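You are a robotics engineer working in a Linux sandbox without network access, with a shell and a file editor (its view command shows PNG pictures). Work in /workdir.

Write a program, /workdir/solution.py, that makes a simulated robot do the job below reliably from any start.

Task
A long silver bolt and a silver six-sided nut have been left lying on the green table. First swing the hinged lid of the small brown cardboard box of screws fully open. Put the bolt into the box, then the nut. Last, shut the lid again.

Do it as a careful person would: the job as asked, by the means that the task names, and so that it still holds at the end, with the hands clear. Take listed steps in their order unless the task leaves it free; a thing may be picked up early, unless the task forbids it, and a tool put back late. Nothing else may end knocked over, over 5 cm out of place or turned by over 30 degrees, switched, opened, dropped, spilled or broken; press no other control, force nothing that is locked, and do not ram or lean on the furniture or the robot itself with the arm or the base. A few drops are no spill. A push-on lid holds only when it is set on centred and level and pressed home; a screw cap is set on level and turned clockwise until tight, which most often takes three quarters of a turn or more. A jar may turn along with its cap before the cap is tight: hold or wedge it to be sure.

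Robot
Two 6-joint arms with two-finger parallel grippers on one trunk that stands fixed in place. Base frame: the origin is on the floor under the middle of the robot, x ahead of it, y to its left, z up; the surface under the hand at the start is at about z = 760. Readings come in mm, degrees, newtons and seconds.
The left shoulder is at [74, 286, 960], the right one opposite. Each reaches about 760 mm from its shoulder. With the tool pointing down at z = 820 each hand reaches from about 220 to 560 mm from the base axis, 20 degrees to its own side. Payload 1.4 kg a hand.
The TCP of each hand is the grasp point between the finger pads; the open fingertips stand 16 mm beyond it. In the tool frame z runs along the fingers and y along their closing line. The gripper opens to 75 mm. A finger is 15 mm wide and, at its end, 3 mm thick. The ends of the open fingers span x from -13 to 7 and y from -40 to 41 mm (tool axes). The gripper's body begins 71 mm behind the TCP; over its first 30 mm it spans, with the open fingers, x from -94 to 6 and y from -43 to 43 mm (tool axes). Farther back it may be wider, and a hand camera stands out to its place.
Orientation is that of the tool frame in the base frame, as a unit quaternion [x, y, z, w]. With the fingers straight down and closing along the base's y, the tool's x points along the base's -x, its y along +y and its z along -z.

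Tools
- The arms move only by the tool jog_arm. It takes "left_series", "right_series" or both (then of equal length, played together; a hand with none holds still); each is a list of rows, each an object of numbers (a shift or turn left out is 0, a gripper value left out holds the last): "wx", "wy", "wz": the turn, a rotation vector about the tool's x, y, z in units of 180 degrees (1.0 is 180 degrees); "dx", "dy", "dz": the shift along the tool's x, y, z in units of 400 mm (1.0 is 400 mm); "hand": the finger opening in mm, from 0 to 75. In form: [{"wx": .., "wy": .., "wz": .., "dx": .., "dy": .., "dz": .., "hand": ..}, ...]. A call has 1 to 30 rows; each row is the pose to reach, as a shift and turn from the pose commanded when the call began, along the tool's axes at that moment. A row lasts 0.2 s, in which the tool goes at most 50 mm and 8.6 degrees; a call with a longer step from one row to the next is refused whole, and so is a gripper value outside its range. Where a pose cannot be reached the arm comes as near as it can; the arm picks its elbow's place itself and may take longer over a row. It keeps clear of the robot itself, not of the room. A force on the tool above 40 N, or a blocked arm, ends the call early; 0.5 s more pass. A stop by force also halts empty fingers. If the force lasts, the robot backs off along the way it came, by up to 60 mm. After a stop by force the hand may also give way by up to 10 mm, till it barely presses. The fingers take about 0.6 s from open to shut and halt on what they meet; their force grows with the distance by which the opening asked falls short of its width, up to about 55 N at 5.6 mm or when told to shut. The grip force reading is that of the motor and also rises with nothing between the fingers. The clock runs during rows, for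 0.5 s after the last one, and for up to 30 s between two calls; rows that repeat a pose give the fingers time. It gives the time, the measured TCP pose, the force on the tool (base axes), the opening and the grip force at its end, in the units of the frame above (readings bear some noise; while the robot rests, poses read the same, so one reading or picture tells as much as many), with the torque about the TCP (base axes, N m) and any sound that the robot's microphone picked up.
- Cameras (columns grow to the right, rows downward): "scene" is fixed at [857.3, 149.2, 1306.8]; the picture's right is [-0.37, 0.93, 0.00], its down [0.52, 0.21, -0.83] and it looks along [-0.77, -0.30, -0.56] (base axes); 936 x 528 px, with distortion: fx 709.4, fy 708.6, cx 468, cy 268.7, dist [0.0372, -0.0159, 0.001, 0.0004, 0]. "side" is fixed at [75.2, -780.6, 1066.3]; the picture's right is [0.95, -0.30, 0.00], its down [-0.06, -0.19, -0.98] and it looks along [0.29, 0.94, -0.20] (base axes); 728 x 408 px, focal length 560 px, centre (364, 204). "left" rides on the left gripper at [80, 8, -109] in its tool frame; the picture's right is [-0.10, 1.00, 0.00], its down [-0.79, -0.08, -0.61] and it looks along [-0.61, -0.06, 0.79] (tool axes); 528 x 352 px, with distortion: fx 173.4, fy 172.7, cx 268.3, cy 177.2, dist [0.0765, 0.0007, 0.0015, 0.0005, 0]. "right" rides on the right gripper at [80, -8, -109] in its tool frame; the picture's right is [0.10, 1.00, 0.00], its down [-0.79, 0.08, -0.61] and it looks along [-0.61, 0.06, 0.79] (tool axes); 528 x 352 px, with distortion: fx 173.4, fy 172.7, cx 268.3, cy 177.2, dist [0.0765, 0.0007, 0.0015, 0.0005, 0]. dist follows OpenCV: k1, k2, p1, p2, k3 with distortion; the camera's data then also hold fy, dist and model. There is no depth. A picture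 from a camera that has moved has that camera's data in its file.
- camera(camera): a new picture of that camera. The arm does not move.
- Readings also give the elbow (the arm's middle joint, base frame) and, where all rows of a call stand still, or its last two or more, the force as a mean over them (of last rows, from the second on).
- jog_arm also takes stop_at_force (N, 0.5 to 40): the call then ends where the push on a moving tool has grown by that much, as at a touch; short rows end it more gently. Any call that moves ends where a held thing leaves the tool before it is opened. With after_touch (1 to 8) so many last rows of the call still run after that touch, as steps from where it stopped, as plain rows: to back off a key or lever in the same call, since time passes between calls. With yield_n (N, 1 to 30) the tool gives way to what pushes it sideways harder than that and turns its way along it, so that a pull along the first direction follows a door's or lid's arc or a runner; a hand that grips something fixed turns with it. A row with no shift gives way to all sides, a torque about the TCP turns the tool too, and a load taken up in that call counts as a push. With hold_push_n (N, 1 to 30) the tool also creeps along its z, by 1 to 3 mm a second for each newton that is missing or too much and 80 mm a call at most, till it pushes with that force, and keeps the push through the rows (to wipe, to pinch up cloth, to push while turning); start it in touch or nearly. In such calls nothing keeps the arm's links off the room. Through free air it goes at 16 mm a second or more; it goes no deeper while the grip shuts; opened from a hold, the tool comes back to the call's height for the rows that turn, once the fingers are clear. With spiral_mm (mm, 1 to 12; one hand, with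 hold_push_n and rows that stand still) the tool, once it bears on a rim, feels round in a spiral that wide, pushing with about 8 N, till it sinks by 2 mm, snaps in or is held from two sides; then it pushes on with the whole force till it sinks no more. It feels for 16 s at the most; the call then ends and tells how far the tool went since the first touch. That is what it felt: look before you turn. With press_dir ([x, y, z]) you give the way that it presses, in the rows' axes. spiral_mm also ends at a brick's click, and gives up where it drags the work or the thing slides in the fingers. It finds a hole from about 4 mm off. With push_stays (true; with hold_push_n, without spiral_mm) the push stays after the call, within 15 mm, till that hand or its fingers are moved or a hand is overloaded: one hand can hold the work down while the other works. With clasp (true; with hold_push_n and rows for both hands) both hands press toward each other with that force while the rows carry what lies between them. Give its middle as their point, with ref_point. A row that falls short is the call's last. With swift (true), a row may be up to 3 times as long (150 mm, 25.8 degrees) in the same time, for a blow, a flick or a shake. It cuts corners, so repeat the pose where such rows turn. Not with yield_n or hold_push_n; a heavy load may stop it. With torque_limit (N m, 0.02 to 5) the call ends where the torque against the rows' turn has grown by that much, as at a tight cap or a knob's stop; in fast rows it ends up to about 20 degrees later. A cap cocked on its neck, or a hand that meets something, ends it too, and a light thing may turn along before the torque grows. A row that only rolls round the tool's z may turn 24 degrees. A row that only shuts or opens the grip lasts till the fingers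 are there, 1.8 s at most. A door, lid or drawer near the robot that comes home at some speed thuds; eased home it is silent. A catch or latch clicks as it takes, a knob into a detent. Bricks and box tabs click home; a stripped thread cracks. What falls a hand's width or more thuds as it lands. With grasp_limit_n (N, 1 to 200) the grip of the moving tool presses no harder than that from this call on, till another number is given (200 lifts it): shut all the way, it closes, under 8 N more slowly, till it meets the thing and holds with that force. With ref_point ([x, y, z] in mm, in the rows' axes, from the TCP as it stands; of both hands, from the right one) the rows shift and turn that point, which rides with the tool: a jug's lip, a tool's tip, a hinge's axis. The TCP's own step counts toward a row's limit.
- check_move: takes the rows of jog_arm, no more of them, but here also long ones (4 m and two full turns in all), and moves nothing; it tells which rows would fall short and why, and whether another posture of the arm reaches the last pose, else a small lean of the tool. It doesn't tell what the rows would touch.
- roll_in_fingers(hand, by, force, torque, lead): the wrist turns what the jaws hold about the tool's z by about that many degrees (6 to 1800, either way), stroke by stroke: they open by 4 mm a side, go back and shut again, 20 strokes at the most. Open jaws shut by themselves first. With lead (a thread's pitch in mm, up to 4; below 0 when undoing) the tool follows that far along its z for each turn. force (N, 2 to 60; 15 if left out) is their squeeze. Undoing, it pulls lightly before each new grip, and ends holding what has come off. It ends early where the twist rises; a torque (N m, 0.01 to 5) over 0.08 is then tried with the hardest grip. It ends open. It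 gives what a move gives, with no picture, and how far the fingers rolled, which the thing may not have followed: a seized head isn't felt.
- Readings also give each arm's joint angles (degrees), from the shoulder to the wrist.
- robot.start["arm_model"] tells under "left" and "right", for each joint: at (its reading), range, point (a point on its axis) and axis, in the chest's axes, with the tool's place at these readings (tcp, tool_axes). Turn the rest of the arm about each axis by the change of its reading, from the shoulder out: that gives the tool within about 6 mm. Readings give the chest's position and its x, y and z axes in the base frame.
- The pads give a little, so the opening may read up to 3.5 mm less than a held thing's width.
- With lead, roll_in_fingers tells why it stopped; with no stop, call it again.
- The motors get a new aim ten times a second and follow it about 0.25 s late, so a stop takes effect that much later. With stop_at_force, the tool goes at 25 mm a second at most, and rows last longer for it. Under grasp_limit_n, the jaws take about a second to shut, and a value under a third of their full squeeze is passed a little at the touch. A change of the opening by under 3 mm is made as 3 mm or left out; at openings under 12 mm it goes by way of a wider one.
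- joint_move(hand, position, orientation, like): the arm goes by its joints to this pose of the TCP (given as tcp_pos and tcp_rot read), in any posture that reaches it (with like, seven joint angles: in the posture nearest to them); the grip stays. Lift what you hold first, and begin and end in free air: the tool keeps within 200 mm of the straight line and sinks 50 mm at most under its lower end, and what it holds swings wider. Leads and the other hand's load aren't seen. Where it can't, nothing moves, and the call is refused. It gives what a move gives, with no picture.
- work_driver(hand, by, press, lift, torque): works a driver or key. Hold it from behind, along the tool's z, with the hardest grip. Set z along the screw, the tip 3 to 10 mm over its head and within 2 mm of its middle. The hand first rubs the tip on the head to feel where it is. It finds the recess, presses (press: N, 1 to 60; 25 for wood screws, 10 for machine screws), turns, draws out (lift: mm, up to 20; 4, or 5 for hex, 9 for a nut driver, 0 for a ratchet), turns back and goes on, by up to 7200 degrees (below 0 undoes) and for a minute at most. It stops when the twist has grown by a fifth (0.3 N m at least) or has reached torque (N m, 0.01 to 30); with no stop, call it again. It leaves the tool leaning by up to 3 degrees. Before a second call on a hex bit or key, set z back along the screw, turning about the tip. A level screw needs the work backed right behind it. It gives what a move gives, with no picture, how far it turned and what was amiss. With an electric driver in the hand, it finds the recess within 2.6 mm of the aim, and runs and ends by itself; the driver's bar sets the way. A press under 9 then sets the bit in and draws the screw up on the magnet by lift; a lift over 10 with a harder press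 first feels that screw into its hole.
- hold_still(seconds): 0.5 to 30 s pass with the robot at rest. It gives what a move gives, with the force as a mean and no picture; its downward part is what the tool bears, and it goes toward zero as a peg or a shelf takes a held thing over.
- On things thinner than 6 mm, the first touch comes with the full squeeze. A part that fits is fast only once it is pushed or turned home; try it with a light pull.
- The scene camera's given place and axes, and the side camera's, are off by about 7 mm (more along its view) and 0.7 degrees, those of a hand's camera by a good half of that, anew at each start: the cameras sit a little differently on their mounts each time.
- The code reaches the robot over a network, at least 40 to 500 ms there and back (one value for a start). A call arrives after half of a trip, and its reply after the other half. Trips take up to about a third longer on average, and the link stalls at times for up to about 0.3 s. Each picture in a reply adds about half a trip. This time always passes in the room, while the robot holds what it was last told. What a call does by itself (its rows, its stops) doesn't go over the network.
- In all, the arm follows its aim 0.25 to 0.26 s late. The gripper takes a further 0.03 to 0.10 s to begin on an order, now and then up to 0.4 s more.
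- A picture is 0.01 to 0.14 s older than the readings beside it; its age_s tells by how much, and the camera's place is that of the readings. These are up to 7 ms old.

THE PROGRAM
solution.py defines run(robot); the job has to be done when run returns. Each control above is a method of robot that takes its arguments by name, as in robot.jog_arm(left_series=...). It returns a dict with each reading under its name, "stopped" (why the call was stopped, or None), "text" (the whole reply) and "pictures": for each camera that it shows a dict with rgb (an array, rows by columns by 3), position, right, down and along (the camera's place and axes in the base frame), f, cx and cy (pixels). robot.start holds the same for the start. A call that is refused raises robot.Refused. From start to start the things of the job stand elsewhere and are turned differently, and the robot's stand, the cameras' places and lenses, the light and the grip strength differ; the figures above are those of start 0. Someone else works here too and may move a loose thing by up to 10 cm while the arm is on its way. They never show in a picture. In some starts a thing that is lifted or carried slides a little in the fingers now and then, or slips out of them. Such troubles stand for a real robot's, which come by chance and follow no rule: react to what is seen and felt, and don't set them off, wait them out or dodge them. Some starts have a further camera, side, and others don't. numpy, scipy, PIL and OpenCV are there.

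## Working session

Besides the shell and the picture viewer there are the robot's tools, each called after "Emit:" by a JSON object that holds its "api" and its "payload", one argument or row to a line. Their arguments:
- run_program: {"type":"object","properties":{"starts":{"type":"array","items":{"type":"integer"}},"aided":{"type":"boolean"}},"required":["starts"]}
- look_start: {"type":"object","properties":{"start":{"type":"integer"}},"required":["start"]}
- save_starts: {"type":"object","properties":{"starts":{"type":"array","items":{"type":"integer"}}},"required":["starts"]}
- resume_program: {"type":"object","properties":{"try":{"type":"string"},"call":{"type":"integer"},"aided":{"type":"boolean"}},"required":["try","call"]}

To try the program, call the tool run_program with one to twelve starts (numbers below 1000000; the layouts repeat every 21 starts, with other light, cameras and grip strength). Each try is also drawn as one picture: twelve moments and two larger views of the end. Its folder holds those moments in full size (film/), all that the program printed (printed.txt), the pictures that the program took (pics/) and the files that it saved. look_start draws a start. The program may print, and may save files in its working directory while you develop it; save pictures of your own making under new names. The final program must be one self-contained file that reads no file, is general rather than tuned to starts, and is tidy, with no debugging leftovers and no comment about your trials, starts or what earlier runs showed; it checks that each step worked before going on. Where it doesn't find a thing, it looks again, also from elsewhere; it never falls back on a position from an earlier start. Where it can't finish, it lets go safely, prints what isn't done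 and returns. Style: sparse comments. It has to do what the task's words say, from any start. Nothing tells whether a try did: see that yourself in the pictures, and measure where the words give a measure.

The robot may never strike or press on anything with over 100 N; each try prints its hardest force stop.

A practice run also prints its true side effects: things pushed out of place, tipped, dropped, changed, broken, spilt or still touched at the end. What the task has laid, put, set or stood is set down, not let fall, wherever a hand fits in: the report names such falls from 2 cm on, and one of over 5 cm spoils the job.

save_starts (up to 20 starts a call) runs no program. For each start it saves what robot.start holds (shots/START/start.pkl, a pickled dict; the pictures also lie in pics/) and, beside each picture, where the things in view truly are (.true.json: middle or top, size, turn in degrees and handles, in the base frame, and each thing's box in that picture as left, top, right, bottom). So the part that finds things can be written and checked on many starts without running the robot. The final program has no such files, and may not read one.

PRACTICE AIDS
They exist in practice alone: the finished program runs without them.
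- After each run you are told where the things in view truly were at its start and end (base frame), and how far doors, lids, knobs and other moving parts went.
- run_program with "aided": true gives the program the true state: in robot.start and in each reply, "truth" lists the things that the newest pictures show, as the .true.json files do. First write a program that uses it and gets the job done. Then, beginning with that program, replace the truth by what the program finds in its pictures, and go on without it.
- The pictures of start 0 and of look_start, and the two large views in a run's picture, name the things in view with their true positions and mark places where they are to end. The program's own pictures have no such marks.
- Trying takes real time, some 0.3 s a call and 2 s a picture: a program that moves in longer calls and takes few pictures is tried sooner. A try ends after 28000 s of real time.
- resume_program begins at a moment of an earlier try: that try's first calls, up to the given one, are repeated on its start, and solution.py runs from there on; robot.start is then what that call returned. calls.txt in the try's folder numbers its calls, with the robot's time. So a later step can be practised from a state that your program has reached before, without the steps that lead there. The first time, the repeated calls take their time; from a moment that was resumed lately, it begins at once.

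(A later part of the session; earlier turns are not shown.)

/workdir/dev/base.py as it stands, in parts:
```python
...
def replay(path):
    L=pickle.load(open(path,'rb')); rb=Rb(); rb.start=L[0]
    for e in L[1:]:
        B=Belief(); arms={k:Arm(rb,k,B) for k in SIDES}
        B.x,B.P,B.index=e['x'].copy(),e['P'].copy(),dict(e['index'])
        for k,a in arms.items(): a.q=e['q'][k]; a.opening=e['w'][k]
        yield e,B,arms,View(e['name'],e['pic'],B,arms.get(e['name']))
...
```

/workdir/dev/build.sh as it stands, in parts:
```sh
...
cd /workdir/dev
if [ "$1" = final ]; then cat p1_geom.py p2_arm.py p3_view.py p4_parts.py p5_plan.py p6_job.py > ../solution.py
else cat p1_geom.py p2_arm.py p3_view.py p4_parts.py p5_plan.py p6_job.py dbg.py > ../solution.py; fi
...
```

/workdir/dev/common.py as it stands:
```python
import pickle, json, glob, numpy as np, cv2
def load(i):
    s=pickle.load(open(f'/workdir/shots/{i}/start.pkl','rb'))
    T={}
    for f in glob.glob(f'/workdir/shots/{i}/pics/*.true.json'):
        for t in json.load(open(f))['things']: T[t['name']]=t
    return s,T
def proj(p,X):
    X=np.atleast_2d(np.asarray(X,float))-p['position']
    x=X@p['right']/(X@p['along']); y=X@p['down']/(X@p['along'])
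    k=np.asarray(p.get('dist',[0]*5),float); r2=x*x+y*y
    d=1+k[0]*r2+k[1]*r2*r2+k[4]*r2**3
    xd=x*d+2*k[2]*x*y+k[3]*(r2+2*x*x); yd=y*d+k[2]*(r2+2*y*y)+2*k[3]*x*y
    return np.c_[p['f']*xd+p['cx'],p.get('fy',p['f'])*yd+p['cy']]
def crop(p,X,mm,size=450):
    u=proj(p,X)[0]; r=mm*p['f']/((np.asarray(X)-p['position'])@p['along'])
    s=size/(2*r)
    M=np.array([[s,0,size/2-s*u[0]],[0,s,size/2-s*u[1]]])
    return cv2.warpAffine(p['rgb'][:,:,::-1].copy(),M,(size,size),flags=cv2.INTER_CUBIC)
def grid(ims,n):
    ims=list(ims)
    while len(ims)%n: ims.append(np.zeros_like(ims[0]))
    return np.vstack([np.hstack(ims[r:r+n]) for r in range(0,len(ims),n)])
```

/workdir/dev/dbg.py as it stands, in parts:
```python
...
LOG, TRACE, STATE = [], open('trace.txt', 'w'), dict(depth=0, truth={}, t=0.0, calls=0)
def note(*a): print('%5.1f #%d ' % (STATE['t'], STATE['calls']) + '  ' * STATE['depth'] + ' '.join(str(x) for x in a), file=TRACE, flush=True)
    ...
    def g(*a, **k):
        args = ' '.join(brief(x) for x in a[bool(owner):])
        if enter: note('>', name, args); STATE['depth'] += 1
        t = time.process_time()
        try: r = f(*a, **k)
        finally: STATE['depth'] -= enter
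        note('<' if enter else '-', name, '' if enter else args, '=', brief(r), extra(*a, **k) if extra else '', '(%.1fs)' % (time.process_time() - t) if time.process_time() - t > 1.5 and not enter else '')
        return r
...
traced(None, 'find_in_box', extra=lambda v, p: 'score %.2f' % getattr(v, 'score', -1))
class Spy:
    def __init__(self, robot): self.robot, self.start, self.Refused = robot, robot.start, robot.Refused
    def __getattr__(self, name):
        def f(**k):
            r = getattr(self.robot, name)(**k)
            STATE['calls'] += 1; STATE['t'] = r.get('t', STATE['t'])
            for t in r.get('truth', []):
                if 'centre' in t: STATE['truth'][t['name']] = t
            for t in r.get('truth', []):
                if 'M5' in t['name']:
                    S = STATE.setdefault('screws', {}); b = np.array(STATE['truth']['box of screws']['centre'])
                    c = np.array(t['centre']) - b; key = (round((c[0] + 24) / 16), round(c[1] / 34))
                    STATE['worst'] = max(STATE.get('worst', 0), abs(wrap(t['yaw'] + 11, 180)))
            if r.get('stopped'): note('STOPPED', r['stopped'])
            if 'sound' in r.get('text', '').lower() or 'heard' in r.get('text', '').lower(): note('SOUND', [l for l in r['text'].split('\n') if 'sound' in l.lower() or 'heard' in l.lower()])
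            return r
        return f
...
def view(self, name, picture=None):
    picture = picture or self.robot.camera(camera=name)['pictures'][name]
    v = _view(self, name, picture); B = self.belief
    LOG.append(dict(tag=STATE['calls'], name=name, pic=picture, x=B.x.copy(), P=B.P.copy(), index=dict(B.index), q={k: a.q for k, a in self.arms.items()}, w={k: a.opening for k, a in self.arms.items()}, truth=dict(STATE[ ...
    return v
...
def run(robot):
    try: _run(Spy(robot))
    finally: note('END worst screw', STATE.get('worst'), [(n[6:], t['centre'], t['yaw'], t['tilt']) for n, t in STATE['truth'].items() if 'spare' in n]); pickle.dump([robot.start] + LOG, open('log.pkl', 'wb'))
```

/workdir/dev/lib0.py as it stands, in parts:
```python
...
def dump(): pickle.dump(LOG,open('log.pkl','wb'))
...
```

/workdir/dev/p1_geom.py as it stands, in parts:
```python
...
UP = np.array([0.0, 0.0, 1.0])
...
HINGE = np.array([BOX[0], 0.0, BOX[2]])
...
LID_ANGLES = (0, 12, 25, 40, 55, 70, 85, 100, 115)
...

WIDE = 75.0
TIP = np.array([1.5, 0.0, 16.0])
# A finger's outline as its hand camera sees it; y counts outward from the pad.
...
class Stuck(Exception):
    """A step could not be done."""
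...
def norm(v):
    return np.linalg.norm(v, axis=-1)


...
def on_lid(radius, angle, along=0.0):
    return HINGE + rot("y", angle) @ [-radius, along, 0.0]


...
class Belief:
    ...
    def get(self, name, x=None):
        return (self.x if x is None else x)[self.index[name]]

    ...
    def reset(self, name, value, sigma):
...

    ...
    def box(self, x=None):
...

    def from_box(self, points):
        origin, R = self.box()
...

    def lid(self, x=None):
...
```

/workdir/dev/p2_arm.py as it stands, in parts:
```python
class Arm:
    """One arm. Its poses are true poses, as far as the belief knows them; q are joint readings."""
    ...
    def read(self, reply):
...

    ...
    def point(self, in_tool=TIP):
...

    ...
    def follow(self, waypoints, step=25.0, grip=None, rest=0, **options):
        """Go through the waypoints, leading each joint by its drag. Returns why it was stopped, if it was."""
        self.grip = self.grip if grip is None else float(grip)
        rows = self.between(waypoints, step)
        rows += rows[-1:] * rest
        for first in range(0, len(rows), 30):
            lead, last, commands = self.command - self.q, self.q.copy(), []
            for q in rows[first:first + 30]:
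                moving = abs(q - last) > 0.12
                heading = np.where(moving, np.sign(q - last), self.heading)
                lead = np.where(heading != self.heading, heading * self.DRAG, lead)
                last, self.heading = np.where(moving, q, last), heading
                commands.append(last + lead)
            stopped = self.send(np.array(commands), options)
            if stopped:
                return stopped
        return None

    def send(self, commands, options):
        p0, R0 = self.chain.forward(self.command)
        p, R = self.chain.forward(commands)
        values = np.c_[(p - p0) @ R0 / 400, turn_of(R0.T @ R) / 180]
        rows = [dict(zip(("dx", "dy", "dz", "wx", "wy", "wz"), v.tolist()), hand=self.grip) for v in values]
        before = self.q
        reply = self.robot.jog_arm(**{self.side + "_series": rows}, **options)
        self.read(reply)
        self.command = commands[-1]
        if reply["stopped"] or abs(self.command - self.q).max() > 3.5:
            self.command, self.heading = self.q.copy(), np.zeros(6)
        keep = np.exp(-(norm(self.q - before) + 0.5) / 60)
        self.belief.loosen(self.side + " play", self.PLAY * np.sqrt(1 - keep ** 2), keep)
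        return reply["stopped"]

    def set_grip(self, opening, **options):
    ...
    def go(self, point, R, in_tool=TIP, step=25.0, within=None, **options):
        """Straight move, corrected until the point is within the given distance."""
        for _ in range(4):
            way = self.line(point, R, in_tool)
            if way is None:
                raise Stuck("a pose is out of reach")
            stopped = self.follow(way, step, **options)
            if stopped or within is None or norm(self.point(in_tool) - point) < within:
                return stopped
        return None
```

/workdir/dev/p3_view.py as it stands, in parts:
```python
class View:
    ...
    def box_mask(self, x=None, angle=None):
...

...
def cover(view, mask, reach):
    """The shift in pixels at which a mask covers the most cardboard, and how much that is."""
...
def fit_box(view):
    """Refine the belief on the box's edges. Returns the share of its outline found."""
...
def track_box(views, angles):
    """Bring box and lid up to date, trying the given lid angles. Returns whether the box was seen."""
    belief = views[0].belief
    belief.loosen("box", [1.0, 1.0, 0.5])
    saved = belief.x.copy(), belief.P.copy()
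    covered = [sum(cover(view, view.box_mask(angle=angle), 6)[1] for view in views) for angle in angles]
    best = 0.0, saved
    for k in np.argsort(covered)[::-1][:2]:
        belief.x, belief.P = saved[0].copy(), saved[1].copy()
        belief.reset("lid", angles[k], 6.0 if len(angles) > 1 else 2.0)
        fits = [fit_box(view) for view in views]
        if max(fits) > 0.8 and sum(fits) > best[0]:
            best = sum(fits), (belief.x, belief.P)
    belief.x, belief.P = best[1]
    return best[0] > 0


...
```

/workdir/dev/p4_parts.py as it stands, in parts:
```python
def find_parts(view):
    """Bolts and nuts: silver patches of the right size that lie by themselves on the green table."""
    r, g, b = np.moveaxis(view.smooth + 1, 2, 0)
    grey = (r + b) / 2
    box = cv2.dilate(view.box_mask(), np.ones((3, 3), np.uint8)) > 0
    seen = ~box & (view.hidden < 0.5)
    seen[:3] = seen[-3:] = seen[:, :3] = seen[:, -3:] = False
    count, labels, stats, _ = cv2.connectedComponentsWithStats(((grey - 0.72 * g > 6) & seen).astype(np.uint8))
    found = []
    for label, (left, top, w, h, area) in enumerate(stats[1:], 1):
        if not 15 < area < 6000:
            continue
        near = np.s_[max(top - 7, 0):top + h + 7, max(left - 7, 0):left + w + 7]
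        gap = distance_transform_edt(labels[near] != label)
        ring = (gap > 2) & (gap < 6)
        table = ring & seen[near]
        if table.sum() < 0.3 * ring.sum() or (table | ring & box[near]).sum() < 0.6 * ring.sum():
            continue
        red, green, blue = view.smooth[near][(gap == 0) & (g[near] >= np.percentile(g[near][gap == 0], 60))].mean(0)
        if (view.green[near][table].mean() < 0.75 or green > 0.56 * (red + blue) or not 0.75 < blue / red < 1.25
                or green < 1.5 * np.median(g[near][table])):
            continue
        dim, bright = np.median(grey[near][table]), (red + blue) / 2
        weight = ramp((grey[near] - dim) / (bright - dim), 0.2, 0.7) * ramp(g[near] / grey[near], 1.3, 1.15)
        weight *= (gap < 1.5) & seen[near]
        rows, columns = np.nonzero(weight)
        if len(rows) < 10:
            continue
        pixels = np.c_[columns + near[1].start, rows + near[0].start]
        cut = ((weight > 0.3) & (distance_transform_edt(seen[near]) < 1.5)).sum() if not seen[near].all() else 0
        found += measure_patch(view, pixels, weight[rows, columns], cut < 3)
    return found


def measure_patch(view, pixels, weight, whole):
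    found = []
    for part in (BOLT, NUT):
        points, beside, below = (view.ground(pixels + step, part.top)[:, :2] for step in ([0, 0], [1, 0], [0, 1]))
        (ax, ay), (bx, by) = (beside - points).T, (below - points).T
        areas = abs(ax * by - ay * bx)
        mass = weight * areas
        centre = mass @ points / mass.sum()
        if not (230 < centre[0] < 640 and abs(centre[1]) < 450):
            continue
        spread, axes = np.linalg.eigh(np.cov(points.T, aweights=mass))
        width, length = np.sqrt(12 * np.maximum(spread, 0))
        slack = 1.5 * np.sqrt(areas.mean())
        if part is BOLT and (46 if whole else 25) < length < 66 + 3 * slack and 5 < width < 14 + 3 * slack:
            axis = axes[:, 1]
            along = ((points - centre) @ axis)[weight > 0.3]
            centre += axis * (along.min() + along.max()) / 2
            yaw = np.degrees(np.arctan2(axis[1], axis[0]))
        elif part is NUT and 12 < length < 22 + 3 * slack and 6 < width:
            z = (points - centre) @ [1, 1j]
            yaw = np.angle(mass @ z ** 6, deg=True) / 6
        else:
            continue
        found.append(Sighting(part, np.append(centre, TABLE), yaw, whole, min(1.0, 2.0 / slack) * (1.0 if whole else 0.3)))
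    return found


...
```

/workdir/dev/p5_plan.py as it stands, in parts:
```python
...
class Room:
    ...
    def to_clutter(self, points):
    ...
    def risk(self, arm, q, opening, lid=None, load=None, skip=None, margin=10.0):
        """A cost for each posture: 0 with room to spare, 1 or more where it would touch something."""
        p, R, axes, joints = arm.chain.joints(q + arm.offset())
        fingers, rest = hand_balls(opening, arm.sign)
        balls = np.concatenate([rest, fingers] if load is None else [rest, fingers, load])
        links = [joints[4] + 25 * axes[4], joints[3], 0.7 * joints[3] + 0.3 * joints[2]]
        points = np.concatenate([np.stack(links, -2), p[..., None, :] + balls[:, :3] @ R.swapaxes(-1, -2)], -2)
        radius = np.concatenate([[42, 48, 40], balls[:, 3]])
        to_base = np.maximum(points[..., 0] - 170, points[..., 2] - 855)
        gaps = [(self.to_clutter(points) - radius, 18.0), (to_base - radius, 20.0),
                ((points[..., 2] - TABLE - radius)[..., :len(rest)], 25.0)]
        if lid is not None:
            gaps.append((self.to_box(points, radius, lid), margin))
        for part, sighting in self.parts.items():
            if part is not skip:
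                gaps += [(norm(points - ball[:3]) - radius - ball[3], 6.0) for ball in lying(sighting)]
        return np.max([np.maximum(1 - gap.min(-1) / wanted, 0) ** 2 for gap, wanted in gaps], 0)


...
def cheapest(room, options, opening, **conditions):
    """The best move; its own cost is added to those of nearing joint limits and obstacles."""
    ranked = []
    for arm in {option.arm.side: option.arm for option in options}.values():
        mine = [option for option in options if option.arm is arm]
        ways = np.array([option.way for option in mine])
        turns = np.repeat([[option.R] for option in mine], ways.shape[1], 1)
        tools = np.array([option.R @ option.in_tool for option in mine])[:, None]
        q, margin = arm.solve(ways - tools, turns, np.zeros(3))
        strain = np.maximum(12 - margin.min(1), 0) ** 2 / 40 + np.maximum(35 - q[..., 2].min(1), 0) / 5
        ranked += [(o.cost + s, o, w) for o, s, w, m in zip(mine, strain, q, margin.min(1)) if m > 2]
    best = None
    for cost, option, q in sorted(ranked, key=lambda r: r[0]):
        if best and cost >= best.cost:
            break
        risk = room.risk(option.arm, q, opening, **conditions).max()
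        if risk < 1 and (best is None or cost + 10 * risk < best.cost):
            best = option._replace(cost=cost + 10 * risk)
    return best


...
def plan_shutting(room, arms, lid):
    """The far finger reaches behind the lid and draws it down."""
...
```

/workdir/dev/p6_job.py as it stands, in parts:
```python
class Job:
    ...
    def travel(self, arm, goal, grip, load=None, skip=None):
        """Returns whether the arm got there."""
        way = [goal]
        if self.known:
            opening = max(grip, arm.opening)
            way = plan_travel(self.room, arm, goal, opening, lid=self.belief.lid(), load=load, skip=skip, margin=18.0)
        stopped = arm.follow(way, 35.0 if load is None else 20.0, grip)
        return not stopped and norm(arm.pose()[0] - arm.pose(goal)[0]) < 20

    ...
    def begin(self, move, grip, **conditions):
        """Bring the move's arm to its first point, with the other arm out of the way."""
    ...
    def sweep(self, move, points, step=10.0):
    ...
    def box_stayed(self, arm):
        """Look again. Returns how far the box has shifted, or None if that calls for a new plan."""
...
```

View /tmp/a.png

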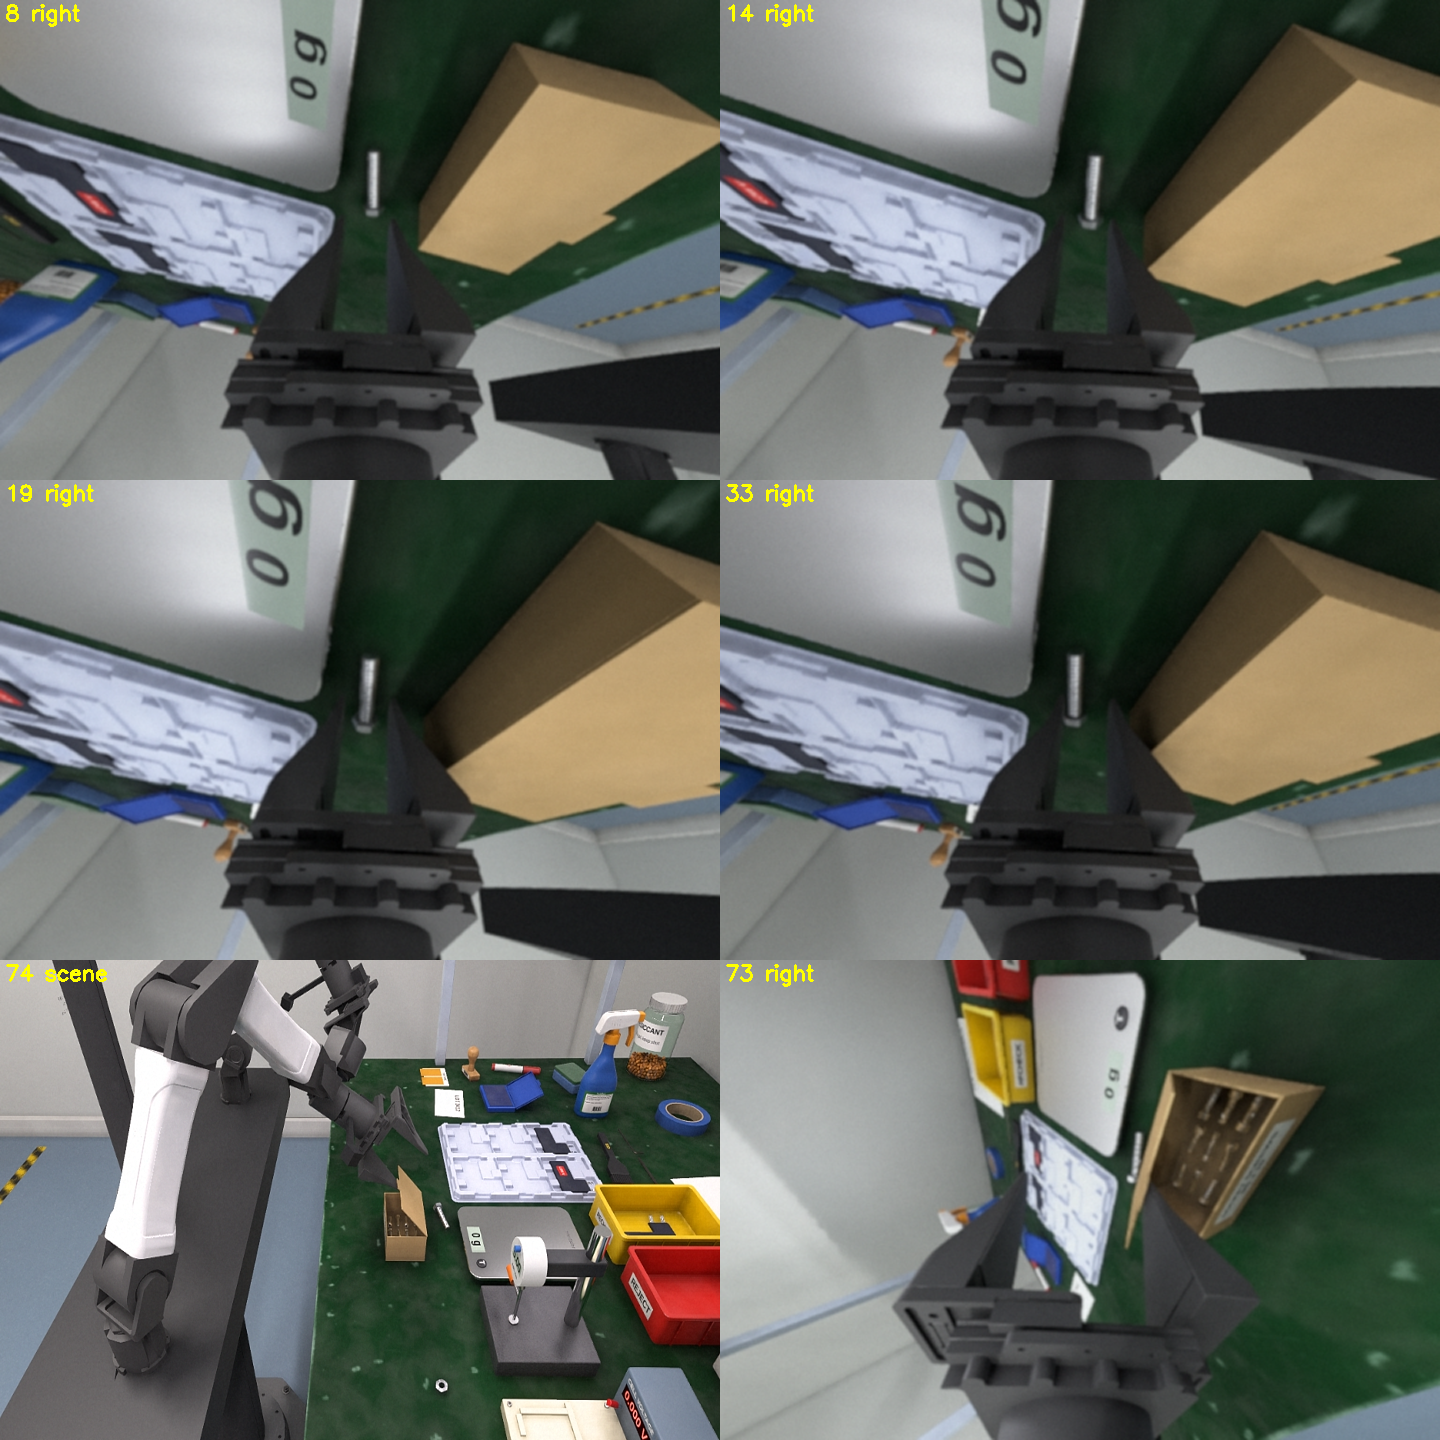

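```bash
cd /workdir/dev; cat > u1.py <<'EOF'
from base import *
src=open('p4_parts.py').read()
src=src.replace("""        if table.sum() < 0.3""","""        print(label,(left,top,w,h,area),'ring',table.sum()/ring.sum(),(table | ring & box[near]).sum()/ring.sum(), 'green', view.green[near][table].mean() if table.any() else 0) if abs(left-265)<30 and abs(top-130)<40 else 0
        if table.sum() < 0.3""")
exec(src)
for e,B,arms,v in replay('/workdir/runs/009_start6/log.pkl'):
    if e['tag'] in (19,38,55,33): print(e['tag'],find_parts(v))
    if e['tag'] in (73,74):
        print(e['tag'],e['name'],[(a,int(cover(v,v.box_mask(angle=a),6)[1])) for a in LID_ANGLES])
        x0,P0=B.x.copy(),B.P.copy()
        for a in (25,40,55,70):
            B.x,B.P=x0.copy(),P0.copy(); B.reset('lid',a,6.); print(a,fit_box(v),B.lid())
    if e['tag']>74: break
EOF
python u1.py; sed -n 300,320p ../runs/009_start6/calls.txt; grep -n '#30[23]\|#31[56]' ../runs/009_start6/trace.txt
```

```text
4 (np.int32(258), np.int32(129), np.int32(20), np.int32(58), np.int32(743)) ring 0.9068100358422939 0.9068100358422939 green 1.0
19 []
4 (np.int32(254), np.int32(127), np.int32(13), np.int32(55), np.int32(546)) ring 0.7588235294117647 0.7588235294117647 green 1.0
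33 [Sighting(part=Part(name='bolt', length=58.0, top=10.0, width=10.0, opening=28.0), centre=array([493.3,  46.6, 760. ]), yaw=np.float64(104.58285090799431), whole=np.False_, weight=0.3)]
21 (np.int32(256), np.int32(134), np.int32(17), np.int32(56), np.int32(694)) ring 0.7353497164461248 0.7353497164461248 green 1.0
38 []
20 (np.int32(256), np.int32(133), np.int32(19), np.int32(57), np.int32(712)) ring 0.8039568345323741 0.8039568345323741 green 1.0
55 []
73 right [(0, 9010), (12, 9021), (25, 9038), (40, 9084), (55, 8686), (70, 6905), (85, 6095), (100, 5610), (115, 5435)]
25 0.8888888888888888 24.84136890430736
40 0.8429752066115702 37.47626518425251
55 0.9261744966442953 52.07439925897722
70 0.0 70.0
74 scene [(0, 4035), (12, 4070), (25, 4208), (40, 4391), (55, 4336), (70, 4007), (85, 3789), (100, 3096), (115, 2562)]
25 0.7891566265060241 24.622767304792923
40 0.9318181818181818 47.31034490611089
55 0.943502824858757 47.378555334600186
70 0.7120418848167539 70.55565715710097
300 377.0 s jog_arm
301 378.3 s jog_arm
302 380.1 s jog_arm
303 381.3 s jog_arm
304 381.4 s camera
305 381.4 s camera
306 381.7 s camera
307 381.8 s camera
308 385.7 s jog_arm
309 385.8 s camera
310 385.9 s camera
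311 387.1 s jog_arm
312 388.5 s jog_arm
313 390.0 s jog_arm
314 391.3 s jog_arm
315 393.9 s jog_arm
316 395.0 s jog_arm
317 400.4 s jog_arm
318 400.5 s camera
319 400.6 s camera
320 400.7 s camera
312:380.1 #302   - go [ 338.  -151.9  790.7] . [ 1.5  0.  16. ] = None err [  4.3  -5.7 -26.9] w 8.6 
313:380.1 #302 < pick  = Move(2.7 left yaw -121 pitch 0 roll 8 end [ 342.4 -150.6  760.7])  
314:380.1 #302 > carry_to_box bolt Move(2.7 left yaw -121 pitch 0 roll 8 end [ 342.4 -150.6  760.7])
315:381.3 #303   - travel left [ 41.5  52.1  57.5  65.8  87.8 -42.9] 0 = False  
324:393.9 #315     - go [411.5  20.  835. ] . [ 1.5  0.  16. ] = None err [-0.8  0.6 -9.6] w 16.6 
325:393.9 #315   < set_down  = True  
326:393.9 #315 < carry_to_box  = True  
327:395.0 #316 - travel left [ 43.9  59.   42.4  74.   87.7 -40.7] 34.00 = False  
328:395.0 #316 - seen_in_box bolt = False  
329:395.0 #316 > survey 
```

```bash
cd /workdir; sed -n 300,327p runs/009_start6/trace.txt | cut -c1-170; cat > solution.py <<'EOF'
def run(robot):
    print(robot.start['text'])
    r = robot.hold_still(seconds=1)
    print(r['text'])
EOF
```

```text
363.8 #284   - look left scene = [left,scene,side,right] box [411.8   1.9   0.6] lid 113.1 true [431.0, 0.0, 785.0] 114.1 
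363.8 #284   - spot left bolt 140 = bolt[ 339.4 -155.8] yaw 59  
363.8 #284   - grasp_for_box bolt = Move(2.7 left yaw -121 pitch 0 roll 8 end [ 342.4 -150.6  760.7])  
366.8 #285   - travel left [ 62.8  68.   30.9  69.8  92.2 -53.2] 28.00 = True  
366.8 #289   - look left scene = [left,scene,side,right] box [411.8   1.9   0.6] lid 113.1 true [431.0, 0.0, 785.0] 114.1 
366.8 #289   - spot left bolt 140 = bolt[ 338.  -156.5] yaw 59  
372.3 #293   - go [ 338.2 -149.6  784.7] . [ 1.5  0.  16. ] = None err [-0.7 -1.4 -1.6] w 28.3 
372.3 #294   - spot left bolt 12 = bolt[ 338.6 -159.2] yaw 58  
375.7 #298   - go [ 340.9 -153.6  766.7] . [ 1.5  0.  16. ] = None err [-2.6  5.7 -2.5] w 28.6 
375.7 #299   - spot left bolt 12 = bolt[ 341.3 -157.7] yaw 59 cut  
377.0 #300   - go [ 341.6 -154.1  755.7] . [ 1.5  0.  16. ] = None err [-3.3  4.7  7.2] w 28.8 
378.3 #301   - set_grip 0 = None w 8.6 
380.1 #302   - go [ 338.  -151.9  790.7] . [ 1.5  0.  16. ] = None err [  4.3  -5.7 -26.9] w 8.6 
380.1 #302 < pick  = Move(2.7 left yaw -121 pitch 0 roll 8 end [ 342.4 -150.6  760.7])  
380.1 #302 > carry_to_box bolt Move(2.7 left yaw -121 pitch 0 roll 8 end [ 342.4 -150.6  760.7])
381.3 #303   - travel left [ 41.5  52.1  57.5  65.8  87.8 -42.9] 0 = False  
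381.3 #307   - look left scene = [left,scene,side,right] box [411.8   2.    0.7] lid 113.6 true [431.0, 0.0, 785.0] 114.1 
385.7 #308   - travel left [ 41.5  52.   57.6  65.8  87.8 -42.8] 0 = True  
385.7 #310   - look left scene = [left,scene] box [411.7   2.    0.6] lid 114.1 true [431.0, 0.0, 785.0] 114.1 
385.7 #310   > set_down bolt Move(1.0 left yaw -89 pitch 0 roll 0 end [411.6  20.  769. ]) [-0.1 -0.   0. ]
387.1 #311     - go [411.5  20.  835. ] . [ 1.5  0.  16. ] = None err [ 0.3 -0.1 -0.7] w 8.6 
388.5 #312     - go [411.5  20.  805. ] . [ 1.5  0.  16. ] = None err [ -3.4   2.6 -11.3] w 8.6 
390.0 #313     - go [411.5  20.  769. ] . [ 1.5  0.  16. ] = None err [-0.7 -0.7  0.2] w 8.6 
391.3 #314     - set_grip 16.60 = None w 16.6 
393.9 #315     - go [411.5  20.  835. ] . [ 1.5  0.  16. ] = None err [-0.8  0.6 -9.6] w 16.6 
393.9 #315   < set_down  = True  
393.9 #315 < carry_to_box  = True  
395.0 #316 - travel left [ 43.9  59.   42.4  74.   87.7 -40.7] 34.00 = False  
```

Emit:
{"api": "resume_program", "payload": {
  "try": "009_start6",
  "call": 303
}}

```text
start 6: the program ran to its end; ended at 383 s after 1 calls; force stops 0; side effects: bolt is still touched; picture: runs/010_start6/film.png
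truly, at the start (base frame, mm): screw box lid middle [429.0, 0.0, 811.0], turned to -0.0 degrees (shut 0.0, open 115.0); spare bolt middle [511.0, 43.0, 769.0], turned -77.0 degrees; spare nut middle [467.0, -284.0, 764.0], turned -41.0 degrees; gauge zero key middle [569.0, -200.0, 921.0], slid to -0.0 (shut 0.0, open 2.0); box of screws middle [430.0, 0.0, 785.0], turned -90.0 degrees; orange gauge lifter middle [588.0, -175.0, 828.0], slid to -0.0 (shut 0.0, open 20.0); small steel-top scale tare button middle [564.0, -80.0, 779.0], slid to -0.0 (shut 0.0, open 2.0); thickness gauge middle [625.0, -200.0, 855.0], turned -90.0 degrees; small steel-top scale middle [650.0, -25.0, 769.0], turned -90.0 degrees
truly, at the end (base frame, mm): screw box lid middle [483.0, 0.0, 844.0], turned to 114.1 degrees (shut 0.0, open 115.0); spare bolt middle [354.0, -151.0, 792.0], turned -123.0 degrees; spare nut middle [467.0, -284.0, 764.0], turned -41.0 degrees; M5 socket screw middle [407.0, -1.0, 765.0], turned 174.0 degrees; M5 socket screw middle [423.0, 1.0, 765.0], turned -7.0 degrees; box of screws middle [431.0, 0.0, 785.0], turned -90.0 degrees; M5 socket screw middle [439.0, -2.0, 765.0], turned 173.0 degrees; M5 socket screw middle [455.0, -2.0, 765.0], turned -18.0 degrees; M5 socket screw middle [407.0, 35.0, 765.0], turned -16.0 degrees; M5 socket screw middle [438.0, 34.0, 765.0], turned -12.0 degrees; M5 socket screw middle [422.0, 35.0, 765.0], turned 169.0 degrees; M5 socket screw middle [454.0, 34.0, 765.0], turned 172.0 degrees; small steel-top scale tare button middle [564.0, -80.0, 779.0], slid to -0.0 (shut 0.0, open 2.0); orange gauge lifter middle [588.0, -175.0, 828.0], slid to -0.0 (shut 0.0, open 20.0); gauge zero key middle [569.0, -200.0,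 921.0], slid to -0.0 (shut 0.0, open 2.0); thickness gauge middle [625.0, -200.0, 855.0], turned -90.0 degrees
truly, parts that move: screw box lid turns from 0 (shut) to 115 (open) degrees: -0 at the start, -0 to 116.1 on the way, 114.1 at the end; gauge zero key slides from 0 (shut) to 2 (open) mm: -0 at the start, -0 to -0 on the way, -0 at the end; orange gauge lifter slides from 0 (shut) to 20 (open) mm: -0 at the start, -0 to -0 on the way, -0 at the end; small steel-top scale tare button slides from 0 (shut) to 2 (open) mm: -0 at the start, -0 to -0 on the way, -0 at the end; blue tester clamp turns from 0 (shut) to 62 (open) degrees: 61.9 at the start, 61.9 to 61.9 on the way, 61.9 at the end; tester power switch turns from -22 (shut) to 22 (open) degrees: 22 at the start, 22 to 22 on the way, 22 at the end; cell tabs turns from 0 (shut) to 20 (open) degrees: -0 at the start, -0 to -0 on the way, -0 at the end; cell tabs turns from 0 (shut) to 20 (open) degrees: -0 at the start, -0 to -0 on the way, -0 at the end
t: 381.3
left_tcp_pos: [345.8, -164.5, 805.7]
left_tcp_rot: [0.846, 0.525, 0.006, 0.097]
left_contact_force: [-6.8, 14.0, -0.3]
left_ft_torque: [-0.04, -0.1, -0.02]
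left_grip_width: 8.6
left_grip_force: 53.3
left_joint angles: [62.6, 72.2, 0.0, 30.4, 66.4, 91.4, -53.9]
left_elbow: [184.9, 59.0, 1041.0]
left hand out of reach, approached as far as the arm can: row 2 (row 2: the arm would meet the other arm; short by 11.0 mm and 0.0 degrees)
right_tcp_pos: [327.8, -320.6, 975.1]
right_tcp_rot: [-0.078, 0.953, 0.012, 0.292]
right_contact_force: [1.8, 0.3, 0.4]
right_ft_torque: [-0.06, -0.01, 0.05]
right_grip_width: 74.9
right_grip_force: 0.0
right_joint angles: [-6.9, -22.3, 0.0, 127.2, 41.8, 82.3, -13.9]
right_elbow: [-19.9, -289.9, 1203.8]
left joints allow a turn about the tool's z of: [60.0, 0.0]
chest position: [0.0, 0.0, 960.0]
chest axes: [[1.0, 0.0, 0.0], [0.0, 1.0, 0.0], [0.0, 0.0, 1.0]]
t: 382.9
left_tcp_pos: [346.6, -165.9, 807.5]
left_tcp_rot: [0.845, 0.525, 0.005, 0.1]
left_contact_force: [-6.1, 10.6, -0.1]
left_mean force: [-6.38, 11.89, 0.23]
left_ft_torque: [-0.01, -0.12, 0.03]
left_grip_width: 8.6
left_grip_force: 52.3
left_joint angles: [62.6, 72.3, 0.0, 29.9, 66.4, 91.4, -53.9]
left_elbow: [185.1, 58.8, 1039.9]
right_tcp_pos: [327.8, -320.6, 975.1]
right_tcp_rot: [-0.078, 0.953, 0.012, 0.292]
right_contact_force: [1.0, -0.5, 0.2]
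right_mean force: [0.77, 0.03, 0.21]
right_ft_torque: [-0.05, -0.02, 0.06]
right_grip_width: 74.9
right_grip_force: 0.0
right_joint angles: [-6.9, -22.3, 0.0, 127.2, 41.8, 82.3, -13.9]
right_elbow: [-19.9, -289.9, 1203.8]
chest position: [0.0, 0.0, 960.0]
chest axes: [[1.0, 0.0, 0.0], [0.0, 1.0, 0.0], [0.0, 0.0, 1.0]]
```

```bash
cd /workdir/dev; cat > u1.py <<'EOF'
from base import *
src=open('p4_parts.py').read()
src=src.replace("""        found += measure_patch""","""        if abs(left-265)<30 and abs(top-130)<40: DBG.append((view.rgb[near],labels[near]==label,weight,seen[near]))
        found += measure_patch""").replace("""        slack = 1.5""","""        print(part.name,length,width,whole)
        slack = 1.5""").replace("""        if (view.green[near][table]""","""        print(label,red,green,blue,np.median(g[near][table]))
        if (view.green[near][table]""")
exec(src); DBG=[]
for e,B,arms,v in replay('/workdir/runs/009_start6/log.pkl'):
    if e['tag'] in (19,38,55,33): print(e['tag'],find_parts(v))
    if e['tag']>74: break
ims=[]
for rgb,l,w,s in DBG:
    im=np.concatenate([rgb[:,:,::-1]*1.5]+[np.repeat(a[...,None]*255.,3,2) for a in (l,w,s)],1).clip(0,255).astype(np.uint8)
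    ims.append(cv2.resize(im,(640,360),interpolation=0))
cv2.imwrite('/tmp/a.png',grid(ims,2))
EOF
python u1.py
```

```text
2 58.451252 75.35478 63.83588 62.71723
4 135.58463 138.23947 140.55966 26.950836
bolt 70.82933014075549 8.746354037337667 True
nut 72.25993492006356 8.923012151461759 True
19 []
2 55.00241 71.023125 59.959 60.27699
4 142.35136 144.59647 147.33475 22.94309
bolt 67.45794467160925 6.9397293745535595 False
nut 68.68375476080429 7.065834466029696 False
33 [Sighting(part=Part(name='bolt', length=58.0, top=10.0, width=10.0, opening=28.0), centre=array([493.3,  46.6, 760. ]), yaw=np.float64(104.58285090799431), whole=np.False_, weight=0.3)]
2 52.89691 68.13081 57.69089 60.206528
3 65.376785 57.13586 41.291924 23.601086
21 125.164764 127.78982 129.87688 21.16753
bolt 72.1772535286748 8.747527731053422 True
nut 73.65985442491723 8.927211659436903 True
38 []
2 60.74228 78.403366 66.64969 65.1718
3 74.483574 65.60424 47.617657 28.68392
4 48.186787 43.16473 29.789946 26.71823
20 136.5541 139.34923 141.40321 25.4833
bolt 73.26299467768072 8.974587575870046 True
nut 74.7521844756585 9.157010698455199 True
55 []
```

View /tmp/a.png

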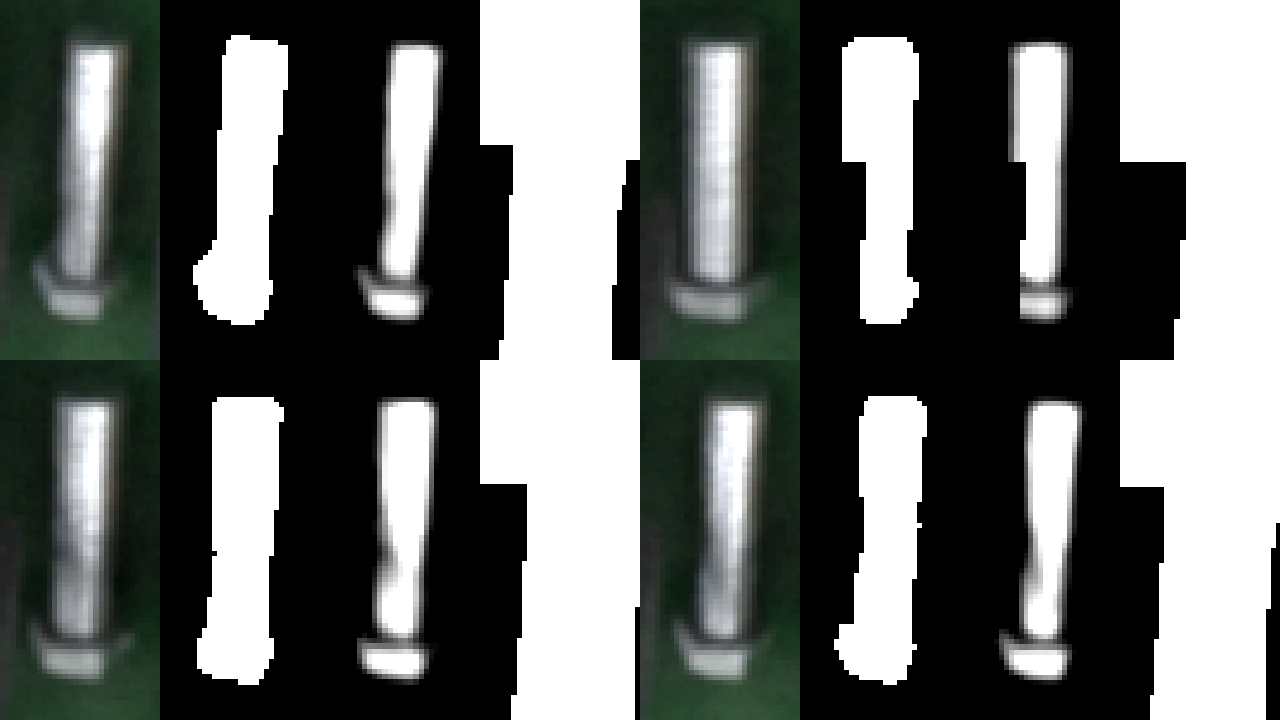

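```bash
cd /workdir/dev; mkdir -p bak; cp p*.py bak/; python - <<'EOF'
import re
def sub(f,a,b):
    s=open(f).read(); assert s.count(a)==1,(f,a,s.count(a)); open(f,'w').write(s.replace(a,b))
sub('p4_parts.py','< length < 66 + 3 * slack','< length < 76 + 3 * slack')
sub('p4_parts.py','    count, labels, stats','    _, labels, stats')
sub('p3_view.py','np.argsort(covered)[::-1][:2]','np.argsort(covered)[::-1][:4]')
sub('p5_plan.py','''        gaps = [(self.to_clutter(points) - radius, 18.0), (to_base - radius, 20.0),
''','''        to_other_arm = points[..., 1] * arm.sign + 225
        gaps = [(self.to_clutter(points) - radius, 18.0), (to_base - radius, 20.0), (to_other_arm - radius, 25.0),
''')
sub('p5_plan.py','if m > 2]','if m > 4]')
sub('p2_arm.py','''        self.command = commands[-1]
        if reply["stopped"] or abs(self.command - self.q).max() > 3.5:
''','''        self.command = commands[-1]
        stopped = reply["stopped"] or (OUT_OF_REACH if OUT_OF_REACH in reply["text"] else None)
        if stopped or abs(self.command - self.q).max() > 3.5:
''')
sub('p2_arm.py','''        return reply["stopped"]
''','''        return stopped

    def trim(self):
        """After a way through free air the command leads by the drag alone; any more is an error in the reckoning."""
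        excess = self.command - self.q - self.heading * self.DRAG
        self.command = self.command - np.where(abs(excess) > 0.8, excess, 0)
''')
sub('p2_arm.py','''            if way is None:
                raise Stuck("a pose is out of reach")
            stopped = self.follow(way, step, **options)
''','''            stopped = OUT_OF_REACH if way is None else self.follow(way, step, **options)
''')
sub('p2_arm.py','until the point is within the given distance."""','until the point is within the given distance. Returns what stopped it."""')
sub('p1_geom.py','''WIDE = 75.0
''','''OUT_OF_REACH = "out of reach"
WIDE = 75.0
''')
sub('dbg.py','''            STATE['calls'] += 1;''','''            CALLS.append((name, k, {a: b for a, b in r.items() if a not in ('pictures', 'truth')}))
            if 'out of reach' in r.get('text', ''): note('STOP reach', [l for l in r['text'].split('\\n') if 'out of reach' in l])
            STATE['calls'] += 1;''')
sub('dbg.py','class Spy:','''CALLS = []
_trim = Arm.trim
def trim(self):
    note('trim', np.round(self.command - self.q - self.heading * self.DRAG, 2).tolist()); _trim(self)
Arm.trim = trim
class Spy:''')
sub('dbg.py',"pickle.dump([robot.start] + LOG, open('log.pkl', 'wb'))","pickle.dump([robot.start] + LOG, open('log.pkl', 'wb')); pickle.dump(CALLS, open('calls.pkl', 'wb'))")
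sub('p6_job.py','''        return not stopped and norm(''','''        if not stopped:
            arm.trim()
        return not stopped and norm(''')
EOF
cat > x1.py <<'EOF'

def lower_lid(self):
    move = plan_shutting(self.room, self.arms.values(), self.belief.lid()); arm = move.arm
    self.begin(move, WIDE); way = move.way + self.box_stayed(arm)
    arm.go(way[0], move.R, move.in_tool, step=8.0, within=3.0)
    self.sweep(move, way[1:-4], 7.0)
    along = (way[-1] - self.belief.box()[0]) @ self.belief.box()[1][:, 1]
    for a in (40, 35, 30, 25, 20, 16, 12, 9, 6, 3, 0):
        self.sweep(move, [self.belief.from_box(on_lid(62, a, along))], 2.0)
        self.view('scene'); self.view(arm.side)
        note('LID', a, STATE['truth']['screw box lid'].get('now'), (arm.point(move.in_tool) - self.belief.from_box(HINGE)))
    self.sweep(move, [way[-1] + 40 * UP], 15.0)
Job.lower_lid = lower_lid
Job.put_in = lambda self, part: None
Job.clear_the_way = lambda self: None
EOF
./build.sh; cat x1.py >> ../solution.py
```

```text
(no output)
```

Emit:
{"api": "run_program", "payload": {
  "starts": [19,6],
  "aided": true
}}

```text
start 19: the program ran to its end; ended at 102 s after 79 calls; force stops 0; side effects: none; picture: runs/011_start19/film.png
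truly, at the start (base frame, mm): screw box lid middle [429.0, 0.0, 811.0], turned to -0.0 degrees (shut 0.0, open 115.0); spare bolt middle [324.0, 136.0, 769.0], turned -3.0 degrees; box of screws top [430.0, 0.0, 761.0], turned -90.0 degrees; spare nut middle [412.0, -113.0, 764.0], turned 121.0 degrees; box of screws middle [430.0, 0.0, 785.0], turned -90.0 degrees; gauge zero key middle [569.0, -200.0, 921.0], slid to -0.0 (shut 0.0, open 2.0); small steel-top scale tare button middle [564.0, -80.0, 779.0], slid to -0.0 (shut 0.0, open 2.0); orange gauge lifter middle [588.0, -175.0, 828.0], slid to -0.0 (shut 0.0, open 20.0); small steel-top scale middle [650.0, -25.0, 769.0], turned -90.0 degrees; thickness gauge middle [625.0, -200.0, 855.0], turned -90.0 degrees
truly, at the end (base frame, mm): screw box lid middle [429.0, 0.0, 811.0], turned to -0.0 degrees (shut 0.0, open 115.0); spare bolt middle [324.0, 136.0, 769.0], turned -3.0 degrees; box of screws top [430.0, 0.0, 761.0], turned -90.0 degrees; spare nut middle [412.0, -113.0, 764.0], turned 121.0 degrees; gauge zero key middle [569.0, -200.0, 921.0], slid to -0.0 (shut 0.0, open 2.0); orange gauge lifter middle [588.0, -175.0, 828.0], slid to -0.0 (shut 0.0, open 20.0); lot card middle [585.0, 460.0, 760.0], turned -97.0 degrees; thickness gauge middle [625.0, -200.0, 855.0], turned -90.0 degrees; box of screws middle [430.0, 0.0, 785.0], turned -90.0 degrees; blue tester clamp middle [664.0, -411.0, 816.0], turned to 61.9 degrees (shut 0.0, open 62.0); small steel-top scale tare button middle [564.0, -80.0, 779.0], slid to -0.0 (shut 0.0, open 2.0); insulating tape strip middle [552.0, 565.0, 763.0], turned -90.0 degrees; tape liner plate middle [563.0, 588.0, 761.0], turned -90.0 degrees; insulating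 tape strip middle [552.0, 611.0, 763.0], turned -90.0 degrees
truly, parts that move: screw box lid turns from 0 (shut) to 115 (open) degrees: -0 at the start, -0 to 115.1 on the way, -0 at the end; gauge zero key slides from 0 (shut) to 2 (open) mm: -0 at the start, -0 to -0 on the way, -0 at the end; small steel-top scale tare button slides from 0 (shut) to 2 (open) mm: -0 at the start, -0 to -0 on the way, -0 at the end; orange gauge lifter slides from 0 (shut) to 20 (open) mm: -0 at the start, -0 to -0 on the way, -0 at the end; blue tester clamp turns from 0 (shut) to 62 (open) degrees: 61.9 at the start, 61.9 to 61.9 on the way, 61.9 at the end; tester power switch turns from -22 (shut) to 22 (open) degrees: 22 at the start, 22 to 22 on the way, 22 at the end
Done: the bolt and the nut are in the box, and its lid is shut.

start 6: the program ran to its end; ended at 86 s after 92 calls; force stops 0; side effects: none; picture: runs/011_start6/film.png
truly, at the start (base frame, mm): screw box lid middle [429.0, 0.0, 811.0], turned to -0.0 degrees (shut 0.0, open 115.0); spare bolt middle [511.0, 43.0, 769.0], turned -77.0 degrees; spare nut middle [467.0, -284.0, 764.0], turned -41.0 degrees; gauge zero key middle [569.0, -200.0, 921.0], slid to -0.0 (shut 0.0, open 2.0); box of screws middle [430.0, 0.0, 785.0], turned -90.0 degrees; orange gauge lifter middle [588.0, -175.0, 828.0], slid to -0.0 (shut 0.0, open 20.0); small steel-top scale tare button middle [564.0, -80.0, 779.0], slid to -0.0 (shut 0.0, open 2.0); thickness gauge middle [625.0, -200.0, 855.0], turned -90.0 degrees; small steel-top scale middle [650.0, -25.0, 769.0], turned -90.0 degrees
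truly, at the end (base frame, mm): screw box lid middle [429.0, 0.0, 811.0], turned to -0.0 degrees (shut 0.0, open 115.0); spare bolt middle [511.0, 43.0, 769.0], turned -77.0 degrees; spare nut middle [467.0, -284.0, 764.0], turned -41.0 degrees; gauge zero key middle [569.0, -200.0, 921.0], slid to -0.0 (shut 0.0, open 2.0); orange gauge lifter middle [588.0, -175.0, 828.0], slid to -0.0 (shut 0.0, open 20.0); lot card middle [585.0, 460.0, 760.0], turned -97.0 degrees; thickness gauge middle [625.0, -200.0, 855.0], turned -90.0 degrees; box of screws middle [430.0, 0.0, 785.0], turned -90.0 degrees; small steel-top scale tare button middle [564.0, -80.0, 779.0], slid to -0.0 (shut 0.0, open 2.0); blue tester clamp middle [664.0, -411.0, 816.0], turned to 61.9 degrees (shut 0.0, open 62.0); insulating tape strip middle [552.0, 565.0, 763.0], turned -90.0 degrees; tester power switch middle [687.0, -328.0, 801.0], turned to 22.0 degrees (shut -22.0, open 22.0); tape liner plate middle [563.0, 588.0, 761.0], turned -90.0 degrees; insulating tape strip middle [552.0, 611.0, 763.0], turned -90.0 degrees; cell tray middle [705.0, 225.0, 766.0], turned -90.0 degrees
truly, parts that move: screw box lid turns from 0 (shut) to 115 (open) degrees: -0 at the start, -0 to 113.6 on the way, -0 at the end; gauge zero key slides from 0 (shut) to 2 (open) mm: -0 at the start, -0 to -0 on the way, -0 at the end; orange gauge lifter slides from 0 (shut) to 20 (open) mm: -0 at the start, -0 to -0 on the way, -0 at the end; small steel-top scale tare button slides from 0 (shut) to 2 (open) mm: -0 at the start, -0 to -0 on the way, -0 at the end; blue tester clamp turns from 0 (shut) to 62 (open) degrees: 61.9 at the start, 61.9 to 61.9 on the way, 61.9 at the end; tester power switch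 turns from -22 (shut) to 22 (open) degrees: 22 at the start, 22 to 22 on the way, 22 at the end
Done: the bolt and the nut are in the box, and its lid is shut.
```

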